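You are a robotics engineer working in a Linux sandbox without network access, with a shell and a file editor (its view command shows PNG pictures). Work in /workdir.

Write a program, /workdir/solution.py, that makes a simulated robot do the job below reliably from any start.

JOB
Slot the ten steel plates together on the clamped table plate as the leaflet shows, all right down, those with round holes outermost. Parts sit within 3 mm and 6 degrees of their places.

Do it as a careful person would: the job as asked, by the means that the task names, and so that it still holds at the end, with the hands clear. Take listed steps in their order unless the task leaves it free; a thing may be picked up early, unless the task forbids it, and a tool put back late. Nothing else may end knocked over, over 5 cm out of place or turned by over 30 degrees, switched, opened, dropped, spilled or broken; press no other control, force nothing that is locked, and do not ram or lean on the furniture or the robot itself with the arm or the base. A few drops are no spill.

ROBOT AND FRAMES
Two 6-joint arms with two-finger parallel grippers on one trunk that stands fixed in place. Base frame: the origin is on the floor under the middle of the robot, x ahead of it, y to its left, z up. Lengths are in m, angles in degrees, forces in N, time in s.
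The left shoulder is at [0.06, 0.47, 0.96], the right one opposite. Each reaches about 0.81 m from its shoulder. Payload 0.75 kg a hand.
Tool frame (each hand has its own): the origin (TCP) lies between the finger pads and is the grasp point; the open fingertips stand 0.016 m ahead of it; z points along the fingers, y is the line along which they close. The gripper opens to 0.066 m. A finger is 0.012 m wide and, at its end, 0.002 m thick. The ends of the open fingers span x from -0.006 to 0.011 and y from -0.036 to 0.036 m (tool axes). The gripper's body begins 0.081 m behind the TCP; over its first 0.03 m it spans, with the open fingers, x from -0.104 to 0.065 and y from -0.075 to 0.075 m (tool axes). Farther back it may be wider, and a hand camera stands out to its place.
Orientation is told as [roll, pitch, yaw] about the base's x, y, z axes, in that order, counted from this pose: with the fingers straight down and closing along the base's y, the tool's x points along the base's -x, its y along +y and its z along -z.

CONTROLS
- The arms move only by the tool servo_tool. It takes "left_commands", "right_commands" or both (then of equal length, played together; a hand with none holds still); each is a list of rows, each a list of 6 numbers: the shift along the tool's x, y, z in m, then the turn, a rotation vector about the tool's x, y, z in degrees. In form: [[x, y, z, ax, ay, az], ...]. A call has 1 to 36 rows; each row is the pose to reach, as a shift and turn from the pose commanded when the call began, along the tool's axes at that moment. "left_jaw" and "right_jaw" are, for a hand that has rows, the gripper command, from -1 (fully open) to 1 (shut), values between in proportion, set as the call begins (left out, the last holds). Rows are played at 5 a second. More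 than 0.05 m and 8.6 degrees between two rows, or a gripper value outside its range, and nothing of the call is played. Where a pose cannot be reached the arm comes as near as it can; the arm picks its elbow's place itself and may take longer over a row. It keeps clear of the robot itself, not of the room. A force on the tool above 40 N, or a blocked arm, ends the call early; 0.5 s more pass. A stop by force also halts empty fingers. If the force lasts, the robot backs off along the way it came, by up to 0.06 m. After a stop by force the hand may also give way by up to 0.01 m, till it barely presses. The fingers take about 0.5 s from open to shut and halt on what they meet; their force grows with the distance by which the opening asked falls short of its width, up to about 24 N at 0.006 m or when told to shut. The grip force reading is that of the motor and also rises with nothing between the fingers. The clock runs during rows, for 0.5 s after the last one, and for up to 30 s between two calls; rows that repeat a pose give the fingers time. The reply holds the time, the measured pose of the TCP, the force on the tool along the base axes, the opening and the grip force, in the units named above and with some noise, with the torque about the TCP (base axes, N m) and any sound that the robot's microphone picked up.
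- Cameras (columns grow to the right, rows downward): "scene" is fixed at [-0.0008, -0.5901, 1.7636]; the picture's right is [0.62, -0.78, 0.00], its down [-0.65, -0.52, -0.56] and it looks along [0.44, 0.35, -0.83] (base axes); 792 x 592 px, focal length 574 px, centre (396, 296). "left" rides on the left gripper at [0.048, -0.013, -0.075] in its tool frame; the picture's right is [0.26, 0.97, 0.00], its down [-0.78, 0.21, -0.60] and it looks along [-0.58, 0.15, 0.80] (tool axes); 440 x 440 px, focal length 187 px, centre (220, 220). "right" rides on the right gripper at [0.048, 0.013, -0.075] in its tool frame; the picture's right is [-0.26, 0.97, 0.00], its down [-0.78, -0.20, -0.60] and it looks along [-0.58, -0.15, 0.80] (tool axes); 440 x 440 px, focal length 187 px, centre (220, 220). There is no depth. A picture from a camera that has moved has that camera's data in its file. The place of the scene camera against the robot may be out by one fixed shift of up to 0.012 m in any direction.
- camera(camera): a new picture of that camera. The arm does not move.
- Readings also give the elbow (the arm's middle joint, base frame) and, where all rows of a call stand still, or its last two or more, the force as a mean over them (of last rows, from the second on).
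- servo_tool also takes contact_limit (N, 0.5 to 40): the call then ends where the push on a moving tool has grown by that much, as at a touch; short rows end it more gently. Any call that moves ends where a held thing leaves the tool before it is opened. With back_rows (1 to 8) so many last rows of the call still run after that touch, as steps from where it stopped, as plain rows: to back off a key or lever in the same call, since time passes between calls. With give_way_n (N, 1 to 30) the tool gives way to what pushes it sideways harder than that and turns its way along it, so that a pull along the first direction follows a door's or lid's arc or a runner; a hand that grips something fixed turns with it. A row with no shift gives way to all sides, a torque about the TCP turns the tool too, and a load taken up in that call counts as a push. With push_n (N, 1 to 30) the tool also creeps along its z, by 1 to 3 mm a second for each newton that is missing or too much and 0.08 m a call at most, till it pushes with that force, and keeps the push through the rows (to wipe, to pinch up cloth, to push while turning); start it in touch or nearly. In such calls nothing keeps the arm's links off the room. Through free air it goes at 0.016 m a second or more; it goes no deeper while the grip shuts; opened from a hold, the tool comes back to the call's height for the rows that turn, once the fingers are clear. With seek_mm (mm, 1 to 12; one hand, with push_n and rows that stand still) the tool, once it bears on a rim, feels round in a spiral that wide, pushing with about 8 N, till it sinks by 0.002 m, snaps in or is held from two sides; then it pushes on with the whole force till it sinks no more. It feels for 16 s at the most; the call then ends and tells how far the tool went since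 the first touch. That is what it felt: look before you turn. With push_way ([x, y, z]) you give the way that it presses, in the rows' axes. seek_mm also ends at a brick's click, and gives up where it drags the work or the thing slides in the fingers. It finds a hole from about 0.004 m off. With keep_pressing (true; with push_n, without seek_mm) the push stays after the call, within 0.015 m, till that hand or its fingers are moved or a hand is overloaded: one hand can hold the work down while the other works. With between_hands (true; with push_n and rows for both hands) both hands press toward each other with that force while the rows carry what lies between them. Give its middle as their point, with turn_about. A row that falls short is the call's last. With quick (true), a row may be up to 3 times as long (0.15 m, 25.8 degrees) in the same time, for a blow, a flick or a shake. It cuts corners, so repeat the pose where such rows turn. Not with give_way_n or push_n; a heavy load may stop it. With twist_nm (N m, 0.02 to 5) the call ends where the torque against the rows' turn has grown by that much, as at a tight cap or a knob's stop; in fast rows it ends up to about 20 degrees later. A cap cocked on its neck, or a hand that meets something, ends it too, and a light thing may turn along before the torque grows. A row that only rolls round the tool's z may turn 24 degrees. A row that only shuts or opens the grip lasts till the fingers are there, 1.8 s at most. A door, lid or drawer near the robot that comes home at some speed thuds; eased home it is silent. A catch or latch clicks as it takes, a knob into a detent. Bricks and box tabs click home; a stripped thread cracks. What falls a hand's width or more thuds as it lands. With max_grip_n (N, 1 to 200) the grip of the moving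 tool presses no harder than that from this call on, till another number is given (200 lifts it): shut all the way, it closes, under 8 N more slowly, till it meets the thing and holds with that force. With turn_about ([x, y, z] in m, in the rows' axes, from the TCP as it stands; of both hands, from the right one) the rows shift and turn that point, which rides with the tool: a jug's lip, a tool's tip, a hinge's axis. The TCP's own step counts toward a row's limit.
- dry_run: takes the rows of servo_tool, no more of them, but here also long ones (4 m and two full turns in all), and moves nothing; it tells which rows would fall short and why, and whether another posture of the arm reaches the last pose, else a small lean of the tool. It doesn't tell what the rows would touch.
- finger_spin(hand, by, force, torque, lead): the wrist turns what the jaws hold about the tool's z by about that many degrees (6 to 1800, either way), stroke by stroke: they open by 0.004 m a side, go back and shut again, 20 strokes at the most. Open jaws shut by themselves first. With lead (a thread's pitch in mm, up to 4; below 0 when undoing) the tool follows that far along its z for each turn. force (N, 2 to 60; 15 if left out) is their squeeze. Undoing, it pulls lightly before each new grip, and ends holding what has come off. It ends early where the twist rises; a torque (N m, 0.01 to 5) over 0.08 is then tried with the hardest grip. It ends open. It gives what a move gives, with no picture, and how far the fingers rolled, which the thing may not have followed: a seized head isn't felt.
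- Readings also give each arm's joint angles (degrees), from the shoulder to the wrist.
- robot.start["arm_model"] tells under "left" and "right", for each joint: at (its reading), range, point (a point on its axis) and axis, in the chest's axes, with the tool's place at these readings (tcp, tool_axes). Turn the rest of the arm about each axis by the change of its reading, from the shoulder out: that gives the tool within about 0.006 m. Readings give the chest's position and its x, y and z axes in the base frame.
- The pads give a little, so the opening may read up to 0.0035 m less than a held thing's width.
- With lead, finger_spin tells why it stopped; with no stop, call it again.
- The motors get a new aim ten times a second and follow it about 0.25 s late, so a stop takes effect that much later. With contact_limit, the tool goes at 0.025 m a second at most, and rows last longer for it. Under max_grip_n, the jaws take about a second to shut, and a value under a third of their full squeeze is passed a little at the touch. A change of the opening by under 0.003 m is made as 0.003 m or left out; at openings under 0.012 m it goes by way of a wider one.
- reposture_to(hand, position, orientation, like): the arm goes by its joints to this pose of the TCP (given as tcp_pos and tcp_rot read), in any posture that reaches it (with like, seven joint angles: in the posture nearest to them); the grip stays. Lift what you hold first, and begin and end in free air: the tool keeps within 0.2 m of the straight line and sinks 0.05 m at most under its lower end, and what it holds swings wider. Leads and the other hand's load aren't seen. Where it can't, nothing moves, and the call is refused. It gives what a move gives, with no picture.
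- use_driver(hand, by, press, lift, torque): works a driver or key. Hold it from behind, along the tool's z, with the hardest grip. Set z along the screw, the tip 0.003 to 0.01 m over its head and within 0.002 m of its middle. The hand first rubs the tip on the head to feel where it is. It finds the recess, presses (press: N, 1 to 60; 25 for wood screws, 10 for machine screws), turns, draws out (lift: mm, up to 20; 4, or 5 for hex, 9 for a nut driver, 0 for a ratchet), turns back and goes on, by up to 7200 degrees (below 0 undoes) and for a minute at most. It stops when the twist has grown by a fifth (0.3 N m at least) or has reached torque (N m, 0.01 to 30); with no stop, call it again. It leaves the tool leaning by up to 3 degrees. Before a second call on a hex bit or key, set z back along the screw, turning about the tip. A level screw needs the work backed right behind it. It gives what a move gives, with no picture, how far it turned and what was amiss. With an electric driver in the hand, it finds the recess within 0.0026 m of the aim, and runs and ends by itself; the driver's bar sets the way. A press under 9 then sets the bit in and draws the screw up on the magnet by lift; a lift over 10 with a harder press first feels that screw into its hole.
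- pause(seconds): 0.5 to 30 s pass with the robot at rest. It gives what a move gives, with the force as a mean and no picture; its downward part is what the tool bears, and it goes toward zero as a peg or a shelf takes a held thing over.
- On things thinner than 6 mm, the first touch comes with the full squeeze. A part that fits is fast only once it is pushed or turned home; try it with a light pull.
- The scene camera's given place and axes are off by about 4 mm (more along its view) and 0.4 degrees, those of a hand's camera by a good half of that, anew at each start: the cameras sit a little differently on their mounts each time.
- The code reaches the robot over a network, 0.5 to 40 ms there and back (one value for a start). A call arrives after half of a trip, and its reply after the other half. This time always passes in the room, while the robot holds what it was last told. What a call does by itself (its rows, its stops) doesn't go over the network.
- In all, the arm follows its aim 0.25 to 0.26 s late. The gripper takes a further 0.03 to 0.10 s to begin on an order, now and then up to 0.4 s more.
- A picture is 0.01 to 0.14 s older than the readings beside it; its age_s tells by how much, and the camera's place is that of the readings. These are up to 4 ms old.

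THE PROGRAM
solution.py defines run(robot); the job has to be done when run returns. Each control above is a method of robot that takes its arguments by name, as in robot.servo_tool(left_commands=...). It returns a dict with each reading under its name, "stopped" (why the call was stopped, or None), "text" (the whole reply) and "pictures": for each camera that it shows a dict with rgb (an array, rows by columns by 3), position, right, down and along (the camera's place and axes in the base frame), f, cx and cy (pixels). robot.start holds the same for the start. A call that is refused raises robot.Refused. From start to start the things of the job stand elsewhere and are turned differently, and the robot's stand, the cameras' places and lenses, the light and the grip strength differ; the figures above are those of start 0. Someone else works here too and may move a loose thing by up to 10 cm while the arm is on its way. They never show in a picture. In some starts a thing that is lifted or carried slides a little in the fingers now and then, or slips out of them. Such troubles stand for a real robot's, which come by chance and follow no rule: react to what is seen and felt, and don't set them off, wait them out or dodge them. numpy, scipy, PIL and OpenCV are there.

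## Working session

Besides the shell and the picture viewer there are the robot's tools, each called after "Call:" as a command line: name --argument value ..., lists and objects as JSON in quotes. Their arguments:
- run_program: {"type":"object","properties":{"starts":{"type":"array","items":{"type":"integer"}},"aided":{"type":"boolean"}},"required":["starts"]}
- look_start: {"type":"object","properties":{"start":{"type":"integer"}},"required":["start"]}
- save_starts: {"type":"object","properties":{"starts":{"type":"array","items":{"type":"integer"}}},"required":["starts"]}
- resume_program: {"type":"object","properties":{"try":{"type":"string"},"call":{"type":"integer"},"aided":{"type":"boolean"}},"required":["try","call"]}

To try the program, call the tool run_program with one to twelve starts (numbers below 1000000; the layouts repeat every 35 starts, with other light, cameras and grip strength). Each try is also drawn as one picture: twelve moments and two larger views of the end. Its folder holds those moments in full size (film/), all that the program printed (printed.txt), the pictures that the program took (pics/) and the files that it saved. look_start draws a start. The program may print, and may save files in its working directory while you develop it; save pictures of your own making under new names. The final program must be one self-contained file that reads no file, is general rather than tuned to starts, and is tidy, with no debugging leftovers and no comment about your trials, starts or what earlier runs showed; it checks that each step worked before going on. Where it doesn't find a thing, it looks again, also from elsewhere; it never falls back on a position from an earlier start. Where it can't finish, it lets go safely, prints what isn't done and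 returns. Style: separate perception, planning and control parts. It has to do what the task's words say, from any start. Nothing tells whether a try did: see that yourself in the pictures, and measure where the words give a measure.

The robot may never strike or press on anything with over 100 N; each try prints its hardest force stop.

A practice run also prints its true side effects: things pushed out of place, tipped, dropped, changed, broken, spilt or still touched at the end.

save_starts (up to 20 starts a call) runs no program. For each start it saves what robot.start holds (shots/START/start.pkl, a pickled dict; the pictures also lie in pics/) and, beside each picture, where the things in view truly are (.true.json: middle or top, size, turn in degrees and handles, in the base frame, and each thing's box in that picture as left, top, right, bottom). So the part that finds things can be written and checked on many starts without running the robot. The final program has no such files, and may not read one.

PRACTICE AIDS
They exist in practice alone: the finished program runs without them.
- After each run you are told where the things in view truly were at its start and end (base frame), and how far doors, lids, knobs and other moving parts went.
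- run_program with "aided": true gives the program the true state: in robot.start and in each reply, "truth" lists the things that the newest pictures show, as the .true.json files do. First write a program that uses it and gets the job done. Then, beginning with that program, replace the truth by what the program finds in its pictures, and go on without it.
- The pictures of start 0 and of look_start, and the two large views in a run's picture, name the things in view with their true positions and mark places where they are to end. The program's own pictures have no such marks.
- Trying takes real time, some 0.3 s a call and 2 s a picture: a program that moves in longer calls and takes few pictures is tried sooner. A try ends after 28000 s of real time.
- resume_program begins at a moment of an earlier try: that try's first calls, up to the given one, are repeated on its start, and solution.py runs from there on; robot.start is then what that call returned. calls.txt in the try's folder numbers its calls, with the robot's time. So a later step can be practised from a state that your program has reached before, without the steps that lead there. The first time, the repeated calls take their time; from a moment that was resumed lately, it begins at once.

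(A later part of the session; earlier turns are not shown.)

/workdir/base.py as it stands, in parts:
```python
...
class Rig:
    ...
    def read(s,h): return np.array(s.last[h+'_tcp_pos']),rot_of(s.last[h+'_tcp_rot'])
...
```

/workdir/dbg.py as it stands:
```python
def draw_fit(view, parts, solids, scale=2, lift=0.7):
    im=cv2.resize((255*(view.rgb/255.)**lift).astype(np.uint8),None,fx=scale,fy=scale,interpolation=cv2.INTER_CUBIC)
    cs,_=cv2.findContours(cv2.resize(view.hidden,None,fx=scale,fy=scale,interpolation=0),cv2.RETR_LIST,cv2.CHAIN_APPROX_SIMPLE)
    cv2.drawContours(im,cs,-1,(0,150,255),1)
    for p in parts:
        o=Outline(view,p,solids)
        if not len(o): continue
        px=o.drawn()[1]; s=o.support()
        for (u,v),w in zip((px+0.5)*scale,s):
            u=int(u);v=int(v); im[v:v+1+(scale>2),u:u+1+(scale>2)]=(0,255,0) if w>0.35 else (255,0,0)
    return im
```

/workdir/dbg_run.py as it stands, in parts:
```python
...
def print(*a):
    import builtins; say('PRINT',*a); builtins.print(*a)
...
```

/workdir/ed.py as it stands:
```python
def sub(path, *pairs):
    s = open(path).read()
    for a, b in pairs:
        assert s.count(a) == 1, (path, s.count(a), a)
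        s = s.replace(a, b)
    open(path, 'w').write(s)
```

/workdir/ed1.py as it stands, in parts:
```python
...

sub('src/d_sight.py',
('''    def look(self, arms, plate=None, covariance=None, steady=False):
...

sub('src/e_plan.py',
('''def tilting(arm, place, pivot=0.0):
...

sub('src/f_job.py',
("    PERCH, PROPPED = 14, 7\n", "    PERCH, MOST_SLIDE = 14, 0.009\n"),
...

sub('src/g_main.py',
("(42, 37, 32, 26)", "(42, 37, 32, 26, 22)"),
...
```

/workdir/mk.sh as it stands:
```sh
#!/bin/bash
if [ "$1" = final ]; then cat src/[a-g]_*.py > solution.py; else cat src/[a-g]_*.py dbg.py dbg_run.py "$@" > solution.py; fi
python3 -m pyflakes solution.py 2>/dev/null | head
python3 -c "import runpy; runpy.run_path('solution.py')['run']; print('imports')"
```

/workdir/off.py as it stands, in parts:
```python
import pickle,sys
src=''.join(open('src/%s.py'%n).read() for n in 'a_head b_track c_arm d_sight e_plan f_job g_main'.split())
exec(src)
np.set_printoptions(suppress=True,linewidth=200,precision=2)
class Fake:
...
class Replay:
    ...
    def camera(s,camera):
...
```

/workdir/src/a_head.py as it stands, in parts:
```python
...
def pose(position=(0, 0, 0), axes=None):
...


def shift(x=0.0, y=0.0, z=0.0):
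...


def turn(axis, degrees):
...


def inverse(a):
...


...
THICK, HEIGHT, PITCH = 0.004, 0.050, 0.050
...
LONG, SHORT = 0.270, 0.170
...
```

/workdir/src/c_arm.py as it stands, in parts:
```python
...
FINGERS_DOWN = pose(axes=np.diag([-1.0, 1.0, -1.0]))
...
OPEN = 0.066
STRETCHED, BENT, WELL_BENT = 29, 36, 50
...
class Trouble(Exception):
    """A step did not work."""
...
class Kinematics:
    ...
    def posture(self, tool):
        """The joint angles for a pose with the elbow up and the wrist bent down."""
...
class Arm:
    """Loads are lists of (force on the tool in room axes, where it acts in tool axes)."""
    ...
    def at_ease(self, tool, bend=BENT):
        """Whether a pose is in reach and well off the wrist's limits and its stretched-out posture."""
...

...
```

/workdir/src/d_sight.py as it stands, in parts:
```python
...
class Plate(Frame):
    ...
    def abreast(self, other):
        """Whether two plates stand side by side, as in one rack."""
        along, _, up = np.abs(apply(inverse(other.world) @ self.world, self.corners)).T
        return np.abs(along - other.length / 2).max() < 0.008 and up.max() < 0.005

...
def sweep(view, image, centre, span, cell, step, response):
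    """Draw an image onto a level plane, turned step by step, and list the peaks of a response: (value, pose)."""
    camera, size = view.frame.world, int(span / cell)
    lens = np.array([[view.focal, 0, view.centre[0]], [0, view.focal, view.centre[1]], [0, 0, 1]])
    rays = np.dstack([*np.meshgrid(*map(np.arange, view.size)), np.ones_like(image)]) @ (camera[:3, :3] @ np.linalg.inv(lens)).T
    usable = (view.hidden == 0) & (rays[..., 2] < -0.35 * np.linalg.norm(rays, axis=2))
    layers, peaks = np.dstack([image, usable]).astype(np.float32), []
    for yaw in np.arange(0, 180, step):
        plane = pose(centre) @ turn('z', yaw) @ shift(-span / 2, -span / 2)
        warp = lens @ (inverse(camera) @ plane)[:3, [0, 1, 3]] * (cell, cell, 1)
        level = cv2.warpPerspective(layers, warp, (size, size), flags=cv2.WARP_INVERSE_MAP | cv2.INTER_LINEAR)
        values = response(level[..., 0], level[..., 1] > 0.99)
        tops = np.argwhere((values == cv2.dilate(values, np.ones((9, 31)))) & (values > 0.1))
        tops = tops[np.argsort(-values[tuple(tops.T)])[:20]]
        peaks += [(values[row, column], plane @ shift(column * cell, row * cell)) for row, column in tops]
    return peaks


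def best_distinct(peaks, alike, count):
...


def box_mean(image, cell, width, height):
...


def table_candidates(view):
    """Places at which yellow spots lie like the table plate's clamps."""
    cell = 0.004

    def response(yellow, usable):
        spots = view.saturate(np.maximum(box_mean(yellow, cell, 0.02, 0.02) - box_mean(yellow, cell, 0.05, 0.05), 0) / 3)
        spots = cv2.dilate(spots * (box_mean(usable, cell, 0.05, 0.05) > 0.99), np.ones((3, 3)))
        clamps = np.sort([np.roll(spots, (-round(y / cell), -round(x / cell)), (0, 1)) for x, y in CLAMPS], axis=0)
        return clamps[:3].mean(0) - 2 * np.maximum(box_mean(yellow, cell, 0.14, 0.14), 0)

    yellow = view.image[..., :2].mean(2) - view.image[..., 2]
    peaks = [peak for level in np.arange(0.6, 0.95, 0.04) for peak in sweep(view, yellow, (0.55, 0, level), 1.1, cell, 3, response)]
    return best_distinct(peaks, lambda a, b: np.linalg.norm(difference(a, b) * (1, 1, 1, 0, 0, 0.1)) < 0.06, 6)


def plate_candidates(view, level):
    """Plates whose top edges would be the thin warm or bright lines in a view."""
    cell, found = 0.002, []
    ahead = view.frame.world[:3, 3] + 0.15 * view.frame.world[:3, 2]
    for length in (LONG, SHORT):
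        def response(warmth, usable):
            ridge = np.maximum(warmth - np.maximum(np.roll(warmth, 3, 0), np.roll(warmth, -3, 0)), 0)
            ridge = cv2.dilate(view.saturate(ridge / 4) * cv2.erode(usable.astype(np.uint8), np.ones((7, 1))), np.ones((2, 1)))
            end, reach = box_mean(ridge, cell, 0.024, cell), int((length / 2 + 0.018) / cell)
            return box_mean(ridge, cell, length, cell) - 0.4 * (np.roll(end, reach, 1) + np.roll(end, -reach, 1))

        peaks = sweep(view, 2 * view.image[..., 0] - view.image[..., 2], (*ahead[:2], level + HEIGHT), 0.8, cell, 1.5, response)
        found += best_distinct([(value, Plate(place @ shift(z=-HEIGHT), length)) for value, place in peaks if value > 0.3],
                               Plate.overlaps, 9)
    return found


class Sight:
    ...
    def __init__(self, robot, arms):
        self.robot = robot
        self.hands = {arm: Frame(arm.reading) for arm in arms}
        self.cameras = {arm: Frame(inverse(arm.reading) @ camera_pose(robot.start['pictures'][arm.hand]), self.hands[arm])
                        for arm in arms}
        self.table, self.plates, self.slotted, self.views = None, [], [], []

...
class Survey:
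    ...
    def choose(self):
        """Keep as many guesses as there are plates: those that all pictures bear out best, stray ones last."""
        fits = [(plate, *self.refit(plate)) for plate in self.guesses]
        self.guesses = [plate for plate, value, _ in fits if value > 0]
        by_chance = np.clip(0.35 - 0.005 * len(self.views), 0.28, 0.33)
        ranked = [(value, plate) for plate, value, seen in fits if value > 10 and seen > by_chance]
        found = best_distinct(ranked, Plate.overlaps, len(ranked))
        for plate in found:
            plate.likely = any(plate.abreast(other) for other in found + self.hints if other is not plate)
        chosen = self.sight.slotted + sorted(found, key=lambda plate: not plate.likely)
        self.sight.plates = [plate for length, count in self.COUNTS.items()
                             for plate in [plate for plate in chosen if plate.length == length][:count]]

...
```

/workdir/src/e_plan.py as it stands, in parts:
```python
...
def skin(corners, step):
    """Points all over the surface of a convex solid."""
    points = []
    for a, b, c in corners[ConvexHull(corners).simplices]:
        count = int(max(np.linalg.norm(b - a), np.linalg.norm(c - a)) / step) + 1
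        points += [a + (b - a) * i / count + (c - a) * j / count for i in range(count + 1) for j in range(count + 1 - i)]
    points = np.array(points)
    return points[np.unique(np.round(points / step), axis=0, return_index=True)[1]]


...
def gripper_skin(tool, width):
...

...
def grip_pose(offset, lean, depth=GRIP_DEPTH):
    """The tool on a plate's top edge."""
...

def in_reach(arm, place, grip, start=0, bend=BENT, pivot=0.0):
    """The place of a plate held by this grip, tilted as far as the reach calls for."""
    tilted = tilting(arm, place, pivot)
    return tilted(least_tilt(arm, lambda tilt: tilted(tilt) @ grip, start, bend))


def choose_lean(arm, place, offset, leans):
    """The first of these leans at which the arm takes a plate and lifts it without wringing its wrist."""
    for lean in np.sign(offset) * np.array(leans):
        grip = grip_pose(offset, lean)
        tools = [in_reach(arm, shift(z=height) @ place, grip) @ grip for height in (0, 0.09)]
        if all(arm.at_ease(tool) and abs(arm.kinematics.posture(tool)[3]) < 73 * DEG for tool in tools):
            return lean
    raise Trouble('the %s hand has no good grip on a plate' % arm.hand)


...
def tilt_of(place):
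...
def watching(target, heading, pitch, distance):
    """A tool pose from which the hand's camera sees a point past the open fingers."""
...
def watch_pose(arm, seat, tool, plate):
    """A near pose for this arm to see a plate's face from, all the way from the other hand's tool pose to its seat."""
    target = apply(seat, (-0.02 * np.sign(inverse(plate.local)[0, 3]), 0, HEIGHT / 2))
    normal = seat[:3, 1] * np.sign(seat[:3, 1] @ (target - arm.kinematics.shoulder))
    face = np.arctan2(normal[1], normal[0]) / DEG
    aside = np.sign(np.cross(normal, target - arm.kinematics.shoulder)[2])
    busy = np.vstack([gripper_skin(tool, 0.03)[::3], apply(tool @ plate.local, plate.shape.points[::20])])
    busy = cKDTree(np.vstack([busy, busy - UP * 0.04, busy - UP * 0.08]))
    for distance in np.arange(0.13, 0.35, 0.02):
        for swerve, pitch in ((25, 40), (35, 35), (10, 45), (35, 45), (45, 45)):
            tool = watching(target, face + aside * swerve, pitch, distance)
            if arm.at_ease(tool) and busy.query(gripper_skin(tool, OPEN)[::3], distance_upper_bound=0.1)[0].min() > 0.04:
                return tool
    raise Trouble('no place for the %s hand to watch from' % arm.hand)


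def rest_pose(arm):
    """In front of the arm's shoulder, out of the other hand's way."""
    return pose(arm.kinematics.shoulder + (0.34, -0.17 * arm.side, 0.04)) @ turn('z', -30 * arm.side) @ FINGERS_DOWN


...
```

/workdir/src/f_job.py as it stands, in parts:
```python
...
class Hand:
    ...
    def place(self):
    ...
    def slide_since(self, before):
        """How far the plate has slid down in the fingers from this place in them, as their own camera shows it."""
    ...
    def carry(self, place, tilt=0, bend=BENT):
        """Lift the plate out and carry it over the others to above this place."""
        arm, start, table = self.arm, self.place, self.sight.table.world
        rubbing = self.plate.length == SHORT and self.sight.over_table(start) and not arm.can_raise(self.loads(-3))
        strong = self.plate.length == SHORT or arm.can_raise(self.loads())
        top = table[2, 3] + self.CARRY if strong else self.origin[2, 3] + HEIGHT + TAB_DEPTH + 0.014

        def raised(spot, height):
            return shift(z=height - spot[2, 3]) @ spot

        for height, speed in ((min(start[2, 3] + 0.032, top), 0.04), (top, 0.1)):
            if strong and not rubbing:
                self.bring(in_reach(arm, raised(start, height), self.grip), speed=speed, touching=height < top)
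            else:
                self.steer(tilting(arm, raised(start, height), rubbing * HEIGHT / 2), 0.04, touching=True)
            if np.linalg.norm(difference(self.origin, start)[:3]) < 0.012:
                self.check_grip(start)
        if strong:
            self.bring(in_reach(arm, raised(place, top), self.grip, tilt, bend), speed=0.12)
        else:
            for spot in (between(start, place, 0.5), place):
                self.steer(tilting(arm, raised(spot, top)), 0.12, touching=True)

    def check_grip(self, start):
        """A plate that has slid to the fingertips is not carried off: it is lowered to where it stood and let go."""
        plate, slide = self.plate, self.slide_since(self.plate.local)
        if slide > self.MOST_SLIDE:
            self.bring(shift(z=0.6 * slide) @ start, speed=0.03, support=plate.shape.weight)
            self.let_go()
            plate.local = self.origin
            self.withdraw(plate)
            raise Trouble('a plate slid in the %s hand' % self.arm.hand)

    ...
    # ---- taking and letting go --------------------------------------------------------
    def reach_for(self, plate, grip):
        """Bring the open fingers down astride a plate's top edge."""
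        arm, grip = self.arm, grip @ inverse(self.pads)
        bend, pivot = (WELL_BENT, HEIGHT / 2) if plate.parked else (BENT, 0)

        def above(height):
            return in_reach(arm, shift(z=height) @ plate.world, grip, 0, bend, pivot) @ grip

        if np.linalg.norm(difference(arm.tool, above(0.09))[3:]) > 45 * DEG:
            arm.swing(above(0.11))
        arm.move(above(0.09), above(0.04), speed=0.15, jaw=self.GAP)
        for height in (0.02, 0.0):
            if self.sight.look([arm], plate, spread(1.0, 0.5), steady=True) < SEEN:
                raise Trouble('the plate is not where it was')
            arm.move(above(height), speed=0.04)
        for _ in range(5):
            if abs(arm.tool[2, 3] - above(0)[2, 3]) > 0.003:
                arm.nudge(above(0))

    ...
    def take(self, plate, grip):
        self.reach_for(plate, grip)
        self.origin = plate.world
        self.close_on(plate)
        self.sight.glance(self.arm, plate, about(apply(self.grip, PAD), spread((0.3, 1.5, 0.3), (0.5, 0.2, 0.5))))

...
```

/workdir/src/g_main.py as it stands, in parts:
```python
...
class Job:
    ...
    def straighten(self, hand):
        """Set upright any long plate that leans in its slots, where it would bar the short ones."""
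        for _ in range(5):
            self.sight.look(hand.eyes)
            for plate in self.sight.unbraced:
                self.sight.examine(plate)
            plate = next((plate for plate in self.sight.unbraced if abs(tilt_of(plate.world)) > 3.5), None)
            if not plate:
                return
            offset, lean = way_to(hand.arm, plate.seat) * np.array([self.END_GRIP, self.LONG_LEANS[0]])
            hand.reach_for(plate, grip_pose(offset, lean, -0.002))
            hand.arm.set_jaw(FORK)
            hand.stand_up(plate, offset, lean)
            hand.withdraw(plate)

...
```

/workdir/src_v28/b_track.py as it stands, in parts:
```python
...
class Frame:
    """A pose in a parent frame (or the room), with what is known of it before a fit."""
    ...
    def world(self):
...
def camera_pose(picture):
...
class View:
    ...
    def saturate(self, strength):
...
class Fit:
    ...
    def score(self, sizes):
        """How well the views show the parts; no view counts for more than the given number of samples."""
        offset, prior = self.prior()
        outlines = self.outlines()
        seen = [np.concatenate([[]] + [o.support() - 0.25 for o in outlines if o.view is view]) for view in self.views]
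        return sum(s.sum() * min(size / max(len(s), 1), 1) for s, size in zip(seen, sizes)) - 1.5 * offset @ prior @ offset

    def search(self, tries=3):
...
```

```bash
cd /workdir && cat > /tmp/e3.py <<'E'
exec(open('ed.py').read())
sub('src/d_sight.py',
 ("return np.abs(along - other.length / 2).max() < 0.008 and up.max() < 0.005", "return np.abs(along - other.length / 2).max() < 0.012 and up.max() < 0.005"),
 ('''            plate.likely = any(plate.abreast(other) for other in found + self.hints if other is not plate)
''', '''            plate.likely = sum(map(plate.abreast, found)) > 1 or any(map(plate.overlaps, self.hints))
'''))
sub('src/e_plan.py',
 ('''def in_reach(arm, place, grip''', '''def righted(place, pivot=0.0):
    """A plate's place with its tilt taken out, about a line at the pivot's height."""
    return place @ shift(z=pivot) @ turn('x', tilt_of(place)) @ shift(z=-pivot)


def in_reach(arm, place, grip'''),
 ("tools = [in_reach(arm, shift(z=height) @ place, grip) @ grip for height in (0, 0.09)]", "tools = [in_reach(arm, shift(z=height) @ righted(place), grip) @ grip for height in (0, 0.09)]"))
sub('src/f_job.py',
 ('''    def reach_for(self, plate, grip):
        """Bring the open fingers down astride a plate's top edge."""
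        arm, grip = self.arm, grip @ inverse(self.pads)
        bend, pivot = (WELL_BENT, HEIGHT / 2) if plate.parked else (BENT, 0)

        def above(height):
            return in_reach(arm, shift(z=height) @ plate.world, grip, 0, bend, pivot) @ grip
''', '''    def reach_for(self, plate, grip, pivot):
        """Bring the open fingers down astride a plate's top edge, so that they can tilt it about the pivot's height."""
        arm, grip, bend = self.arm, grip @ inverse(self.pads), WELL_BENT if plate.parked else BENT

        def above(height):
            level = HEIGHT if height else pivot
            return in_reach(arm, shift(z=height) @ righted(plate.world, level), grip, 0, bend, level) @ grip
'''),
 ('''        self.reach_for(plate, grip)
''', '''        self.reach_for(plate, grip, plate.parked * HEIGHT / 2)
'''),
 ('''                self.check_grip(start)
''', '''                self.check_lift(start)
'''),
 ('''    def check_grip(self, start):
        """A plate that has slid to the fingertips is not carried off: it is lowered to where it stood and let go."""
        plate, slide = self.plate, self.slide_since(self.plate.local)
        if slide > self.MOST_SLIDE:
''', '''    def check_lift(self, start):
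        """A plate that sticks, or has slid to the fingertips, is not carried off but let go where it stood."""
        plate, slide = self.plate, self.slide_since(self.plate.local)
        stuck = plate.length == LONG and self.place[2, 3] < start[2, 3] + 0.015
        if stuck or slide > self.MOST_SLIDE:
'''),
 ("raise Trouble('a plate slid in the %s hand' % self.arm.hand)", "raise Trouble('a plate sticks in its slots' if stuck else 'a plate slid in the %s hand' % self.arm.hand)"))
sub('src/g_main.py', ("hand.reach_for(plate, grip_pose(offset, lean, -0.002))", "hand.reach_for(plate, grip_pose(offset, lean, -0.002), HEIGHT)"))
E
python3 /tmp/e3.py && ./mk.sh && awk 'length>120{print FILENAME": "FNR": "length}' src/*.py
```

```text
imports
src/b_track.py: 226: 123
src/d_sight.py: 65: 128
src/d_sight.py: 96: 121
src/d_sight.py: 102: 132
src/d_sight.py: 113: 127
src/d_sight.py: 117: 128
src/d_sight.py: 118: 123
src/d_sight.py: 129: 122
src/e_plan.py: 15: 121
src/e_plan.py: 171: 121
```

```bash
cd /workdir && cat > /tmp/e4.py <<'E'
exec(open('ed.py').read())
sub('src/b_track.py',
 ('''        return sum(s.sum() * min(size / max(len(s), 1), 1) for s, size in zip(seen, sizes)) - 1.5 * offset @ prior @ offset
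''', '''        shown = sum(s.sum() * min(size / max(len(s), 1), 1) for s, size in zip(seen, sizes))
        return shown - 1.5 * offset @ prior @ offset
'''))
sub('src/d_sight.py',
 ('''    rays = np.dstack([*np.meshgrid(*map(np.arange, view.size)), np.ones_like(image)]) @ (camera[:3, :3] @ np.linalg.inv(lens)).T
''', '''    pixels = np.dstack([*np.meshgrid(*map(np.arange, view.size)), np.ones_like(image)])
    rays = pixels @ (camera[:3, :3] @ np.linalg.inv(lens)).T
'''),
 ('''        spots = view.saturate(np.maximum(box_mean(yellow, cell, 0.02, 0.02) - box_mean(yellow, cell, 0.05, 0.05), 0) / 3)
        spots = cv2.dilate(spots * (box_mean(usable, cell, 0.05, 0.05) > 0.99), np.ones((3, 3)))
''', '''        spots = np.maximum(box_mean(yellow, cell, 0.02, 0.02) - box_mean(yellow, cell, 0.05, 0.05), 0)
        spots = cv2.dilate(view.saturate(spots / 3) * (box_mean(usable, cell, 0.05, 0.05) > 0.99), np.ones((3, 3)))
'''),
 ('''    peaks = [peak for level in np.arange(0.6, 0.95, 0.04) for peak in sweep(view, yellow, (0.55, 0, level), 1.1, cell, 3, response)]
''', '''    peaks = [peak for level in np.arange(0.6, 0.95, 0.04)
             for peak in sweep(view, yellow, (0.55, 0, level), 1.1, cell, 3, response)]
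'''),
 ('''    ahead = view.frame.world[:3, 3] + 0.15 * view.frame.world[:3, 2]
''', '''    ahead = view.frame.world[:3, 3] + 0.15 * view.frame.world[:3, 2]
    image = 2 * view.image[..., 0] - view.image[..., 2]
'''),
 ('''            ridge = cv2.dilate(view.saturate(ridge / 4) * cv2.erode(usable.astype(np.uint8), np.ones((7, 1))), np.ones((2, 1)))
''', '''            inner = cv2.erode(usable.astype(np.uint8), np.ones((7, 1)))
            ridge = cv2.dilate(view.saturate(ridge / 4) * inner, np.ones((2, 1)))
'''),
 ('''        peaks = sweep(view, 2 * view.image[..., 0] - view.image[..., 2], (*ahead[:2], level + HEIGHT), 0.8, cell, 1.5, response)
        found += best_distinct([(value, Plate(place @ shift(z=-HEIGHT), length)) for value, place in peaks if value > 0.3],
                               Plate.overlaps, 9)
''', '''        peaks = sweep(view, image, (*ahead[:2], level + HEIGHT), 0.8, cell, 1.5, response)
        plates = [(value, Plate(place @ shift(z=-HEIGHT), length)) for value, place in peaks if value > 0.3]
        found += best_distinct(plates, Plate.overlaps, 9)
'''),
 ('''        self.cameras = {arm: Frame(inverse(arm.reading) @ camera_pose(robot.start['pictures'][arm.hand]), self.hands[arm])
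                        for arm in arms}
''', '''        self.cameras = {arm: Frame(inverse(arm.reading) @ camera_pose(robot.start['pictures'][arm.hand]), hand)
                        for arm, hand in self.hands.items()}
'''))
sub('src/e_plan.py',
 ('''        points += [a + (b - a) * i / count + (c - a) * j / count for i in range(count + 1) for j in range(count + 1 - i)]
''', '''        points += [a + ((b - a) * i + (c - a) * j) / count for i in range(count + 1) for j in range(count + 1 - i)]
'''),
 ('''    return pose(arm.kinematics.shoulder + (0.34, -0.17 * arm.side, 0.04)) @ turn('z', -30 * arm.side) @ FINGERS_DOWN
''', '''    return pose(arm.kinematics.shoulder + (0.34, -0.17 * arm.side, 0.04)) @ turn('z', -30 * arm.side) @ FINGERS_DOWN
'''))
E
python3 /tmp/e4.py && ./mk.sh && awk 'length>120{print FILENAME": "FNR": "$0}' src/*.py
```

```text
imports
src/e_plan.py: 171:             if arm.at_ease(tool) and busy.query(gripper_skin(tool, OPEN)[::3], distance_upper_bound=0.1)[0].min() > 0.04:
```

```bash
cd /workdir && cat > /tmp/e5.py <<'E'
exec(open('ed.py').read())
sub('src/e_plan.py',
 ('''    for distance in np.arange(0.13, 0.35, 0.02):
''', '''
    def clear(watcher):
        return busy.query(gripper_skin(watcher, OPEN)[::3], distance_upper_bound=0.1)[0].min() > 0.04

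    for distance in np.arange(0.13, 0.35, 0.02):
'''),
 ('''            tool = watching(target, face + aside * swerve, pitch, distance)
            if arm.at_ease(tool) and busy.query(gripper_skin(tool, OPEN)[::3], distance_upper_bound=0.1)[0].min() > 0.04:
                return tool
''', '''            watcher = watching(target, face + aside * swerve, pitch, distance)
            if arm.at_ease(watcher) and clear(watcher):
                return watcher
'''))
E
python3 /tmp/e5.py && ./mk.sh && OMP_NUM_THREADS=1 timeout 550 python3 t15.py runs/028_start17 75; grep -c . /tmp/sm/log.txt; grep "PRINT\|Error\|SURVEY" /tmp/sm/log.txt; tail -3 /tmp/sm/log.txt | cut -c1-200; cp -r src src_v31
```

```text
imports
85
SURVEY True table [ 9.4 -4.4 -4.4  0.   0.  -0.6]
      plate moved [ 0.5 -0.2 -1.1 -0.3 -0.8  0.1] sup [0.68 0.66] off [ -4.5  -0.5  85.1 -14.6  -0.5  -1.4] tabs [[1.0, 78.2], [-1.2, 79.3]]
> set_down c73
   go l [ 1.9 -2.1  1.8 -0.2 -0.4 -0.2] q [ 36.  53.  59.  35.  40. 104.] F [0.8, -0.3, -1.1] w 0.0038limit
```

Call:
run_program --starts '[24,27,29,30,32,33,34,40,41,42]' --aided true

```text
start 24: the program ran to its end; ended at 1716 s after 761 calls; force stops 0; side effects: none; picture: runs/031_start24/film.png
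truly, at the start (base frame, m): long holed plate middle [0.606, 0.31, 0.77], turned -90.0 degrees; long plain rib middle [0.502, 0.31, 0.77], turned -90.0 degrees; long plain rib middle [0.658, 0.31, 0.77], turned -90.0 degrees; long holed plate middle [0.554, 0.31, 0.77], turned -90.0 degrees; short holed plate middle [0.58, -0.277, 0.773], turned 0.0 degrees; short plain rib middle [0.58, -0.185, 0.773], turned 0.0 degrees; short plain rib middle [0.58, -0.231, 0.773], turned 0.0 degrees; short plain rib middle [0.58, -0.323, 0.773], turned 0.0 degrees; short plain rib middle [0.58, -0.415, 0.773], turned 0.0 degrees; short holed plate middle [0.58, -0.369, 0.773], turned 0.0 degrees; green tray middle [0.6, -0.625, 0.757], turned -90.0 degrees
truly, at the end (base frame, m): long holed plate middle [0.655, 0.005, 0.776], turned -90.0 degrees; long plain rib middle [0.555, 0.005, 0.776], turned -90.0 degrees; long plain rib middle [0.605, 0.005, 0.776], turned -90.0 degrees; long holed plate middle [0.505, 0.005, 0.776], turned -90.0 degrees; short holed plate middle [0.579, 0.13, 0.779], turned 0.0 degrees; short plain rib middle [0.58, -0.02, 0.779], turned 0.0 degrees; short plain rib middle [0.58, 0.03, 0.779], turned 0.0 degrees; short plain rib middle [0.58, 0.08, 0.779], turned 0.0 degrees; short plain rib middle [0.58, -0.07, 0.779], turned 0.0 degrees; short holed plate middle [0.58, -0.12, 0.779], turned 0.0 degrees; red tray middle [0.48, 0.67, 0.752], turned -90.0 degrees
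Looking again, since the left arm was stopped: stopped in row 5 (left hand): the held thing left the tool; the commanded pose is now the measured one
Looking again, since the left arm was stopped: stopped in row 6 (left hand): the held thing left the tool; the commanded pose is now the measured one
Once more, since the plate is not seen in the right hand
All ten plates are slotted in and right down.

start 27: the program ran to its end; ended at 1271 s after 658 calls; force stops 0; side effects: none; picture: runs/031_start27/film.png
truly, at the start (base frame, m): long holed plate middle [0.606, 0.31, 0.77], turned -90.0 degrees; long plain rib middle [0.502, 0.31, 0.77], turned -90.0 degrees; long plain rib middle [0.658, 0.31, 0.77], turned -90.0 degrees; long holed plate middle [0.554, 0.31, 0.77], turned -90.0 degrees; short holed plate middle [0.58, -0.277, 0.773], turned 0.0 degrees; short plain rib middle [0.58, -0.185, 0.773], turned 0.0 degrees; short plain rib middle [0.58, -0.231, 0.773], turned 0.0 degrees; short plain rib middle [0.58, -0.323, 0.773], turned 0.0 degrees; short plain rib middle [0.58, -0.415, 0.773], turned 0.0 degrees; short holed plate middle [0.58, -0.369, 0.773], turned 0.0 degrees; green tray middle [0.6, -0.625, 0.757], turned -90.0 degrees
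truly, at the end (base frame, m): long holed plate middle [0.655, 0.005, 0.776], turned -90.0 degrees; long plain rib middle [0.555, 0.005, 0.776], turned -90.0 degrees; long plain rib middle [0.605, 0.005, 0.776], turned -90.0 degrees; long holed plate middle [0.505, 0.005, 0.776], turned -90.0 degrees; short holed plate middle [0.58, 0.13, 0.779], turned 0.0 degrees; short plain rib middle [0.58, -0.02, 0.779], turned 0.0 degrees; short plain rib middle [0.58, 0.03, 0.779], turned 0.0 degrees; short plain rib middle [0.58, 0.08, 0.779], turned 0.0 degrees; short plain rib middle [0.58, -0.07, 0.779], turned 0.0 degrees; short holed plate middle [0.58, -0.12, 0.779], turned 0.0 degrees
Looking again, since the right arm was stopped: stopped in row 7 (right hand): the held thing left the tool; the commanded pose is now the measured one
All ten plates are slotted in and right down.

start 29: the program ran to its end; ended at 791 s after 334 calls; force stops 0; side effects: none; picture: runs/031_start29/film.png
truly, at the start (base frame, m): long holed plate middle [0.606, 0.31, 0.77], turned -90.0 degrees; long plain rib middle [0.502, 0.31, 0.77], turned -90.0 degrees; long plain rib middle [0.658, 0.31, 0.77], turned -90.0 degrees; long holed plate middle [0.554, 0.31, 0.77], turned -90.0 degrees; short holed plate middle [0.58, -0.277, 0.773], turned 0.0 degrees; short plain rib middle [0.58, -0.185, 0.773], turned 0.0 degrees; short plain rib middle [0.58, -0.231, 0.773], turned 0.0 degrees; short plain rib middle [0.58, -0.323, 0.773], turned 0.0 degrees; short plain rib middle [0.58, -0.415, 0.773], turned 0.0 degrees; short holed plate middle [0.58, -0.369, 0.773], turned 0.0 degrees
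truly, at the end (base frame, m): long holed plate middle [0.655, 0.005, 0.776], turned -90.0 degrees; long plain rib middle [0.555, 0.005, 0.776], turned -90.0 degrees; long plain rib middle [0.605, 0.005, 0.776], turned -90.0 degrees; long holed plate middle [0.505, 0.005, 0.776], turned -90.0 degrees; short holed plate middle [0.58, -0.277, 0.773], turned 0.0 degrees; short plain rib middle [0.58, -0.185, 0.773], turned 0.0 degrees; short plain rib middle [0.58, -0.231, 0.773], turned 0.0 degrees; short plain rib middle [0.58, -0.323, 0.773], turned 0.0 degrees; short plain rib middle [0.58, -0.415, 0.773], turned 0.0 degrees; short holed plate middle [0.58, -0.369, 0.773], turned 0.0 degrees; green tray middle [0.6, -0.625, 0.757], turned -90.0 degrees; red tray middle [0.48, 0.67, 0.752], turned -90.0 degrees
Looking again, since the right hand has no good grip on a plate
Looking again, since the right hand has no good grip on a plate
Looking again, since the right hand has no good grip on a plate
Giving up, since the right hand has no good grip on a plate
Not done: 6 plates are not slotted in, and 0 are not right down.

start 30: the program ran to its end; ended at 1097 s after 568 calls; force stops 0; side effects: none; picture: runs/031_start30/film.png
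truly, at the start (base frame, m): long holed plate middle [0.606, 0.31, 0.77], turned -90.0 degrees; long plain rib middle [0.502, 0.31, 0.77], turned -90.0 degrees; long plain rib middle [0.658, 0.31, 0.77], turned -90.0 degrees; long holed plate middle [0.554, 0.31, 0.77], turned -90.0 degrees; short holed plate middle [0.58, -0.277, 0.773], turned 0.0 degrees; short plain rib middle [0.58, -0.185, 0.773], turned 0.0 degrees; short plain rib middle [0.58, -0.231, 0.773], turned 0.0 degrees; short plain rib middle [0.58, -0.323, 0.773], turned 0.0 degrees; short plain rib middle [0.58, -0.415, 0.773], turned 0.0 degrees; short holed plate middle [0.58, -0.369, 0.773], turned 0.0 degrees
truly, at the end (base frame, m): long holed plate middle [0.655, 0.005, 0.776], turned -90.0 degrees; long plain rib middle [0.555, 0.005, 0.776], turned -90.0 degrees; long plain rib middle [0.605, 0.005, 0.776], turned -90.0 degrees; long holed plate middle [0.505, 0.005, 0.776], turned -90.0 degrees; short holed plate middle [0.58, 0.13, 0.779], turned 0.0 degrees; short plain rib middle [0.58, -0.02, 0.779], turned 0.0 degrees; short plain rib middle [0.58, 0.031, 0.779], turned 0.0 degrees; short plain rib middle [0.58, 0.08, 0.779], turned 0.0 degrees; short plain rib middle [0.58, -0.069, 0.779], turned 0.0 degrees; short holed plate middle [0.58, -0.12, 0.779], turned 0.0 degrees; red tray middle [0.48, 0.67, 0.752], turned -90.0 degrees
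All ten plates are slotted in and right down.

start 32: the program ran to its end; ended at 1160 s after 636 calls; force stops 0; side effects: none; picture: runs/031_start32/film.png
truly, at the start (base frame, m): long holed plate middle [0.606, 0.31, 0.77], turned -90.0 degrees; long plain rib middle [0.502, 0.31, 0.77], turned -90.0 degrees; long plain rib middle [0.658, 0.31, 0.77], turned -90.0 degrees; long holed plate middle [0.554, 0.31, 0.77], turned -90.0 degrees; short holed plate middle [0.58, -0.277, 0.773], turned 0.0 degrees; short plain rib middle [0.58, -0.185, 0.773], turned 0.0 degrees; short plain rib middle [0.58, -0.231, 0.773], turned 0.0 degrees; short plain rib middle [0.58, -0.323, 0.773], turned 0.0 degrees; short plain rib middle [0.58, -0.415, 0.773], turned 0.0 degrees; short holed plate middle [0.58, -0.369, 0.773], turned 0.0 degrees; green tray middle [0.6, -0.625, 0.757], turned -90.0 degrees
truly, at the end (base frame, m): long holed plate middle [0.655, 0.005, 0.776], turned -90.0 degrees; long plain rib middle [0.555, 0.006, 0.776], turned -90.0 degrees; long plain rib middle [0.605, 0.005, 0.776], turned -90.0 degrees; long holed plate middle [0.505, 0.006, 0.776], turned -90.0 degrees; short holed plate middle [0.579, 0.13, 0.779], turned 0.0 degrees; short plain rib middle [0.58, -0.02, 0.779], turned 0.0 degrees; short plain rib middle [0.58, 0.03, 0.779], turned 0.0 degrees; short plain rib middle [0.58, 0.08, 0.779], turned 0.0 degrees; short plain rib middle [0.58, -0.07, 0.779], turned 0.0 degrees; short holed plate middle [0.58, -0.12, 0.779], turned 0.0 degrees
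All ten plates are slotted in and right down.

start 33: the program ran to its end; ended at 1446 s after 238 calls; force stops 4, the hardest at 40 N; side effects: none; picture: runs/031_start33/film.png
truly, at the start (base frame, m): long holed plate middle [0.606, 0.31, 0.77], turned -90.0 degrees; long plain rib middle [0.502, 0.31, 0.77], turned -90.0 degrees; long plain rib middle [0.658, 0.31, 0.77], turned -90.0 degrees; long holed plate middle [0.554, 0.31, 0.77], turned -90.0 degrees; short holed plate middle [0.58, -0.277, 0.773], turned 0.0 degrees; short plain rib middle [0.58, -0.185, 0.773], turned 0.0 degrees; short plain rib middle [0.58, -0.231, 0.773], turned 0.0 degrees; short plain rib middle [0.58, -0.323, 0.773], turned 0.0 degrees; short plain rib middle [0.58, -0.415, 0.773], turned 0.0 degrees; short holed plate middle [0.58, -0.369, 0.773], turned 0.0 degrees
truly, at the end (base frame, m): long holed plate middle [0.606, 0.31, 0.77], turned -90.0 degrees; long plain rib middle [0.605, 0.005, 0.776], turned -90.0 degrees; long plain rib middle [0.692, 0.314, 0.753], turned -90.0 degrees; long holed plate middle [0.554, 0.31, 0.77], turned -90.0 degrees; short holed plate middle [0.58, -0.277, 0.773], turned 0.0 degrees; short plain rib middle [0.58, -0.185, 0.773], turned 0.0 degrees; short plain rib middle [0.58, -0.231, 0.773], turned 0.0 degrees; short plain rib middle [0.58, -0.323, 0.773], turned 0.0 degrees; short plain rib middle [0.58, -0.415, 0.773], turned 0.0 degrees; short holed plate middle [0.58, -0.369, 0.773], turned 0.0 degrees; red tray middle [0.48, 0.67, 0.752], turned -90.0 degrees
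Looking again, since the left arm was stopped: stopped in row 7 (left hand): the held thing left the tool; the commanded pose is now the measured one
Once more, since the left arm was stopped: stopped in row 6 (left hand): the force on the tool passed its limit at 40 N (the readings are from after the stop); the commanded pose is now the measured one
Once more, since the left arm was stopped: stopped in row 6 (left hand): the force on the tool passed its limit at 40 N (the readings are from after the stop); the commanded pose is now the measured one
Looking again, since the left arm was stopped: stopped in row 4 (left hand): the force on the tool passed its limit at 40 N (the readings are from after the stop); the commanded pose is now the measured one
Giving up, since the next plate is not found standing
Not done: 9 plates are not slotted in, and 0 are not right down.

start 34: the program ran to its end; ended at 1077 s after 568 calls; force stops 0; side effects: none; picture: runs/031_start34/film.png
truly, at the start (base frame, m): long holed plate middle [0.606, 0.31, 0.77], turned -90.0 degrees; long plain rib middle [0.502, 0.31, 0.77], turned -90.0 degrees; long plain rib middle [0.658, 0.31, 0.77], turned -90.0 degrees; long holed plate middle [0.554, 0.31, 0.77], turned -90.0 degrees; short holed plate middle [0.58, -0.277, 0.773], turned 0.0 degrees; short plain rib middle [0.58, -0.185, 0.773], turned 0.0 degrees; short plain rib middle [0.58, -0.231, 0.773], turned 0.0 degrees; short plain rib middle [0.58, -0.323, 0.773], turned 0.0 degrees; short plain rib middle [0.58, -0.415, 0.773], turned 0.0 degrees; short holed plate middle [0.58, -0.369, 0.773], turned 0.0 degrees
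truly, at the end (base frame, m): long holed plate middle [0.655, 0.005, 0.776], turned -90.0 degrees; long plain rib middle [0.555, 0.005, 0.776], turned -90.0 degrees; long plain rib middle [0.605, 0.005, 0.776], turned -90.0 degrees; long holed plate middle [0.505, 0.005, 0.776], turned -90.0 degrees; short holed plate middle [0.58, 0.13, 0.779], turned 0.0 degrees; short plain rib middle [0.58, -0.02, 0.779], turned 0.0 degrees; short plain rib middle [0.58, 0.03, 0.779], turned 0.0 degrees; short plain rib middle [0.58, 0.08, 0.779], turned 0.0 degrees; short plain rib middle [0.58, -0.07, 0.779], turned 0.0 degrees; short holed plate middle [0.58, -0.12, 0.779], turned 0.0 degrees; red tray middle [0.48, 0.67, 0.752], turned -90.0 degrees
All ten plates are slotted in and right down.

start 40: the program ran to its end; ended at 1086 s after 571 calls; force stops 0; side effects: none; picture: runs/031_start40/film.png
truly, at the start (base frame, m): long holed plate middle [0.606, 0.31, 0.77], turned -90.0 degrees; long plain rib middle [0.502, 0.31, 0.77], turned -90.0 degrees; long plain rib middle [0.658, 0.31, 0.77], turned -90.0 degrees; long holed plate middle [0.554, 0.31, 0.77], turned -90.0 degrees; short holed plate middle [0.58, -0.277, 0.773], turned 0.0 degrees; short plain rib middle [0.58, -0.185, 0.773], turned 0.0 degrees; short plain rib middle [0.58, -0.231, 0.773], turned 0.0 degrees; short plain rib middle [0.58, -0.323, 0.773], turned 0.0 degrees; short plain rib middle [0.58, -0.415, 0.773], turned 0.0 degrees; short holed plate middle [0.58, -0.369, 0.773], turned 0.0 degrees
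truly, at the end (base frame, m): long holed plate middle [0.655, 0.005, 0.776], turned -90.0 degrees; long plain rib middle [0.555, 0.005, 0.776], turned -90.0 degrees; long plain rib middle [0.605, 0.005, 0.776], turned -90.0 degrees; long holed plate middle [0.505, 0.005, 0.776], turned -90.0 degrees; short holed plate middle [0.58, 0.13, 0.779], turned 0.0 degrees; short plain rib middle [0.58, -0.02, 0.779], turned 0.0 degrees; short plain rib middle [0.58, 0.03, 0.779], turned 0.0 degrees; short plain rib middle [0.58, 0.08, 0.779], turned 0.0 degrees; short plain rib middle [0.58, -0.07, 0.779], turned 0.0 degrees; short holed plate middle [0.58, -0.12, 0.779], turned 0.0 degrees
All ten plates are slotted in and right down.

start 41: the program ran to its end; ended at 1059 s after 569 calls; force stops 0; side effects: none; picture: runs/031_start41/film.png
truly, at the start (base frame, m): long holed plate middle [0.606, 0.31, 0.77], turned -90.0 degrees; long plain rib middle [0.502, 0.31, 0.77], turned -90.0 degrees; long plain rib middle [0.658, 0.31, 0.77], turned -90.0 degrees; long holed plate middle [0.554, 0.31, 0.77], turned -90.0 degrees; short holed plate middle [0.58, -0.277, 0.773], turned 0.0 degrees; short plain rib middle [0.58, -0.185, 0.773], turned 0.0 degrees; short plain rib middle [0.58, -0.231, 0.773], turned 0.0 degrees; short plain rib middle [0.58, -0.323, 0.773], turned 0.0 degrees; short plain rib middle [0.58, -0.415, 0.773], turned 0.0 degrees; short holed plate middle [0.58, -0.369, 0.773], turned 0.0 degrees; green tray middle [0.6, -0.625, 0.757], turned -90.0 degrees
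truly, at the end (base frame, m): long holed plate middle [0.655, 0.005, 0.776], turned -90.0 degrees; long plain rib middle [0.555, 0.005, 0.776], turned -90.0 degrees; long plain rib middle [0.605, 0.005, 0.776], turned -90.0 degrees; long holed plate middle [0.505, 0.005, 0.776], turned -90.0 degrees; short holed plate middle [0.58, 0.13, 0.779], turned 0.0 degrees; short plain rib middle [0.58, -0.02, 0.779], turned 0.0 degrees; short plain rib middle [0.58, 0.03, 0.779], turned 0.0 degrees; short plain rib middle [0.58, 0.08, 0.779], turned 0.0 degrees; short plain rib middle [0.58, -0.07, 0.779], turned 0.0 degrees; short holed plate middle [0.58, -0.12, 0.779], turned 0.0 degrees
All ten plates are slotted in and right down.

start 42: the program ran to its end; ended at 1224 s after 639 calls; force stops 0; side effects: none; picture: runs/031_start42/film.png
truly, at the start (base frame, m): long holed plate middle [0.606, 0.31, 0.77], turned -90.0 degrees; long plain rib middle [0.502, 0.31, 0.77], turned -90.0 degrees; long plain rib middle [0.658, 0.31, 0.77], turned -90.0 degrees; long holed plate middle [0.554, 0.31, 0.77], turned -90.0 degrees; short holed plate middle [0.58, -0.277, 0.773], turned 0.0 degrees; short plain rib middle [0.58, -0.185, 0.773], turned 0.0 degrees; short plain rib middle [0.58, -0.231, 0.773], turned 0.0 degrees; short plain rib middle [0.58, -0.323, 0.773], turned 0.0 degrees; short plain rib middle [0.58, -0.415, 0.773], turned 0.0 degrees; short holed plate middle [0.58, -0.369, 0.773], turned 0.0 degrees
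truly, at the end (base frame, m): long holed plate middle [0.655, 0.005, 0.776], turned -90.0 degrees; long plain rib middle [0.555, 0.005, 0.776], turned -90.0 degrees; long plain rib middle [0.605, 0.005, 0.776], turned -90.0 degrees; long holed plate middle [0.505, 0.005, 0.776], turned -90.0 degrees; short holed plate middle [0.58, 0.13, 0.779], turned 0.0 degrees; short plain rib middle [0.58, -0.02, 0.779], turned 0.0 degrees; short plain rib middle [0.58, 0.03, 0.779], turned 0.0 degrees; short plain rib middle [0.58, 0.08, 0.779], turned 0.0 degrees; short plain rib middle [0.58, -0.07, 0.779], turned 0.0 degrees; short holed plate middle [0.58, -0.12, 0.779], turned 0.0 degrees
Looking again, since the right arm was stopped: stopped in row 6 (right hand): the held thing left the tool; the commanded pose is now the measured one
All ten plates are slotted in and right down.
```

```bash
cd /workdir && f() { grep -v "^left_[^tw]\|^right_\|nudge\|^left_tcp_rot\|^left_width\|^    0.17\|retreat" | cut -c1-180; }; sed -n 10,150p runs/031_start33/log.txt | grep -v "^#[0-9]* c[0-9]*  [lr] surprise [^r]*sup [0-9.]*$" | f | head -75
```

```text
SURVEY True table [-7.4 -5.9 -8.   0.   0.   0.1]
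    0.27 True  [553.1 310.3 748.8] yaw 89.9 holes 0.51 [0.58 0.63 0.58 0.58 0.   0.   0.   0.  ]
    0.27 True  [604.9 310.2 749.3] yaw 90.0 holes 0.41 [0.52 0.53 0.55 0.55 0.   0.   0.   0.  ]
    0.27 False  [501.5 310.2 748.7] yaw 90.0 holes 0.03 [0.43 0.46 0.5  0.39 0.   0.   0.   0.  ]
    0.27 False  [657.8 310.3 748.1] yaw 90.1 holes 0.05 [0.42 0.36 0.39 0.48 0.4  0.   0.   0.  ]
=== plate [0.65 0.3  0.74] to [ 0.6  -0.    0.75] call 23
> reach_for c23
   go l [-0.4 -1.1 -0.1  0.1 -0.1 -0.1] q [ 3. 62. 37. 33. 78. 87.] F [-16.1, 0.8, 1.6] w 0.0199
      plate moved [-0.1  0.6  0.3 -0.   0.1 -0. ] sup [0.59] off [305.2 -52.3  -5.6  -0.6   0.1   0. ] tabs [[-50.3, -11.5], [-50.3, -11.7]] ERR [-1.   0.3  0.4] yaw 0.0 tilt 0.6/0
   go l [-0.7 -0.1 -1.3 -0.   0.3  0.2] q [ 3. 64. 37. 35. 77. 83.] F [-13.6, 1.6, 2.9] w 0.0199
      plate moved [-0.3  0.4  0.3  0.2  0.1  0. ] sup [0.59] off [304.9 -51.9  -5.3  -0.4   0.2   0. ] tabs [[-50.0, -11.1], [-49.9, -11.4]] ERR [-1.3 -0.   0.7] yaw 0.0 tilt 0.5/0
   go l [-0.5  1.3 -0.8 -0.   0.2 -0. ] q [ 3. 66. 37. 35. 76. 83.] F [-4.2, -1.2, 2.6] w 0.0199
> close_on c29
#10 c31 GLANCE [ 0.  -1.1  0.  -0.   0.  -0.3] sup 0.61
> carry c31
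   STOPPED call 32 time_s: 178.2
left_tcp_pos: [0.6592, 0.3305, 0.8347]
left_wrist_force: [2.5, 1.0, -0.6]
PRINT Looking again, since the left arm was stopped: stopped in row 7 (left hand): the held thing left the tool; the commanded pose is now the measured one
> take_stock c32
> let_go c32
   go l [ 3.  -0.1 17.7 -0.3 -1.9  0.3] q [ 2. 58. 30. 35. 85. 90.] F [8.3, -0.6, -3.6] w 0.013
#11 c40  l surprise [ 1.4 -2.7  1.6 -0.9 -1.1  0.2] sup 0.48 r surprise [ 0.5 -1.   0.8 -0.1  1.2  0.1] sup 0.62
   FAULT [ 0.6  -0.    0.75] [ 0.   0.   0.  -6.5  0.   0. ]
> find_plates c40
SURVEY True table [-7.4 -5.9 -8.   0.   0.   0.1]
    0.27 True  [553.6 310.5 748.9] yaw 89.8 holes 0.53 [0.64 0.58 0.57 0.   0.   0.   0.  ]
    0.27 True  [605.5 310.3 749.7] yaw 89.8 holes 0.44 [0.61 0.54 0.55 0.17 0.   0.   0.  ]
    0.27 False  [502.  310.3 748.6] yaw 89.9 holes 0.03 [0.44 0.51 0.38 0.   0.   0.   0.  ]
    0.27 False  [658.6 311.4 748. ] yaw 90.0 holes 0.06 [0.4  0.4  0.47 0.43 0.   0.   0.  ]
#19 c62  l surprise [ 0.5 -0.6 -0.1 -0.1 -0.1 -0. ] sup 0.55 r surprise [ 0.5 -0.5 -0.2 -0.   0.2 -0. ] sup 0.67
> straighten c62
#20 c64  l surprise [ 0.  -0.2  0.   0.   0.   0. ] sup 0.55 r surprise [-0.3  1.5  0.3  0.4  0.1  0.4] sup 0.65
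=== plate [0.65 0.31 0.74] to [ 0.6  -0.    0.75] call 66
> reach_for c66
   go l [ 0.1 -0.3  0.3  0.1  0.1 -0.1] q [ 3. 62. 36. 34. 78. 84.] F [-20.2, 1.4, 1.8] w 0.0201
      plate moved [-0.3  1.1  0.1 -0.4 -0.  -0.1] sup [0.59] off [306.1 -52.5  -5.9  -0.9  -0.2  -0.1] tabs [[-50.5, -12.1], [-50.7, -11.7]] ERR [-0.8  0.   0.1] yaw -0.1 tilt 0.9/
   go l [ 1.4  0.2  1.   0.1 -0.3  0.2] q [ 3. 64. 37. 35. 76. 83.] F [-2.8, 0.9, 2.8] w 0.0201
      plate moved [-0.5  0.4  0.3  0.3  0.2  0.1] sup [0.54] off [305.6 -52.1  -5.6  -0.5  -0.1  -0. ] tabs [[-50.2, -11.6], [-50.2, -11.5]] ERR [-1.1 -0.4  0.4] yaw -0.0 tilt 0.5/
   go l [ 0.   0.3  1.1  0.1 -0.  -0.1] q [ 3. 66. 36. 35. 77. 83.] F [-20.6, 0.4, 2.4] w 0.0201
> close_on c72
#23 c74 GLANCE [-0.  -1.   0.   0.2  0.  -0.1] sup 0.60
> carry c74
   STOPPED call 75 time_s: 322.8
left_tcp_pos: [0.6558, 0.3332, 0.8035]
left_wrist_force: [2.1, 0.5, -1.6]
PRINT Once more, since the left arm was stopped: stopped in row 6 (left hand): the force on the tool passed its limit at 40 N (the readings are from after the stop); the commanded 
> carry c75
   STOPPED call 76 time_s: 324.4
left_tcp_pos: [0.6555, 0.3343, 0.807]
left_wrist_force: [0.3, 0.4, -2.2]
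PRINT Once more, since the left arm was stopped: stopped in row 6 (left hand): the force on the tool passed its limit at 40 N (the readings are from after the stop); the commanded 
> carry c76
   STOPPED call 77 time_s: 325.8
left_tcp_pos: [0.6551, 0.3351, 0.8082]
left_wrist_force: [10.3, 0.0, -1.3]
PRINT Looking again, since the left arm was stopped: stopped in row 4 (left hand): the force on the tool passed its limit at 40 N (the readings are from after the stop); the comman
> take_stock c77
> put_back c77
> carry c77
   STOPPED call 78 time_s: 327.1
left_tcp_pos: [0.6525, 0.3346, 0.8118]
left_wrist_force: [10.7, 0.5, 2.8]

> let_go c79
> withdraw c80
   go l [ 3.5 -0.2 13.5 -0.1 -1.6 -0.2] q [ 2. 61. 33. 34. 83. 87.] F [-4.5, 0.4, -5.0] w 0.0166
   go l [ 2.3  0.2 14.8  0.  -1.7 -0.1] q [ 2. 58. 29. 33. 86. 90.] F [23.7, -0.8, 0.8] w 0.0166
```

```bash
cd /workdir && grep -m1 SURVEY runs/031_start29/log.txt; grep "r surprise" runs/031_start29/log.txt | head -5 | cut -c1-100; cat > t20.py <<'E'
exec(open('off.py').read())
a=Arm(Fake(29),'right'); print(np.degrees(a.kinematics.limits).round(0).tolist(),a.kinematics.shoulder)
for y in(-0.415,-0.369,-0.323):
  for off in (-0.046,0.046):
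    print(y,off,' '.join('%d:%s'%(lean,np.degrees(a.kinematics.posture(pose((0.58,y,0.748))@grip_pose(off,-lean)))[3:].round(0)) for lean in (42,32,22,12)))
E
python3 t20.py
```

```text
SURVEY True table [-3.9  1.9  8.4  0.   0.  -0.2]
#4 c16  r surprise [-6.8  9.6 16.  -7.4 -5.4  0.7] sup 0.73
#5 c18  r surprise [ 0.3  9.3 -1.9 -0.9  1.4  5.2] sup 0.55
#6 c20  r surprise [-10.2  -4.1 -15.3  -1.5   5.7   2.4] sup 0.48
#7 c22  r surprise [ 7.3 -0.   9.1 -1.2 -1.4 -0.4] sup 0.66
#13 c41  l surprise [ 4.8 -2.9  7.7 -1.5 -0.6  0.4] sup 0.57 r surprise [-15.1   9.2  -8.7   0.3  -0
[[-175.0, 175.0], [-104.0, 70.0], [2.0, 178.0], [-175.0, 175.0], [-105.0, 126.0], [-175.0, 175.0]] [ 0.06 -0.47  0.96]
-0.415 -0.046 42:[-150.   12.  -23.] 32:[ -37.    7. -136.] 22:[  -8.   22. -165.] 12:[  -2.   38. -171.]
-0.415 0.046 42:[ -74.    5. -100.] 32:[ -12.   18. -163.] 22:[  -4.   35. -171.] 12:[  -2.   52. -173.]
-0.369 -0.046 42:[-127.   14.  -39.] 32:[ -47.   11. -121.] 22:[ -13.   24. -155.] 12:[  -4.   39. -164.]
-0.369 0.046 42:[ -71.    9. -100.] 32:[ -19.   21. -152.] 22:[  -7.   36. -163.] 12:[  -3.   53. -168.]
-0.323 -0.046 42:[-108.   16.  -53.] 32:[ -48.   15. -115.] 22:[ -17.   27. -146.] 12:[  -6.   41. -157.]
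-0.323 0.046 42:[ -66.   14. -101.] 32:[ -24.   24. -143.] 22:[ -10.   39. -157.] 12:[  -4.   55. -162.]
```

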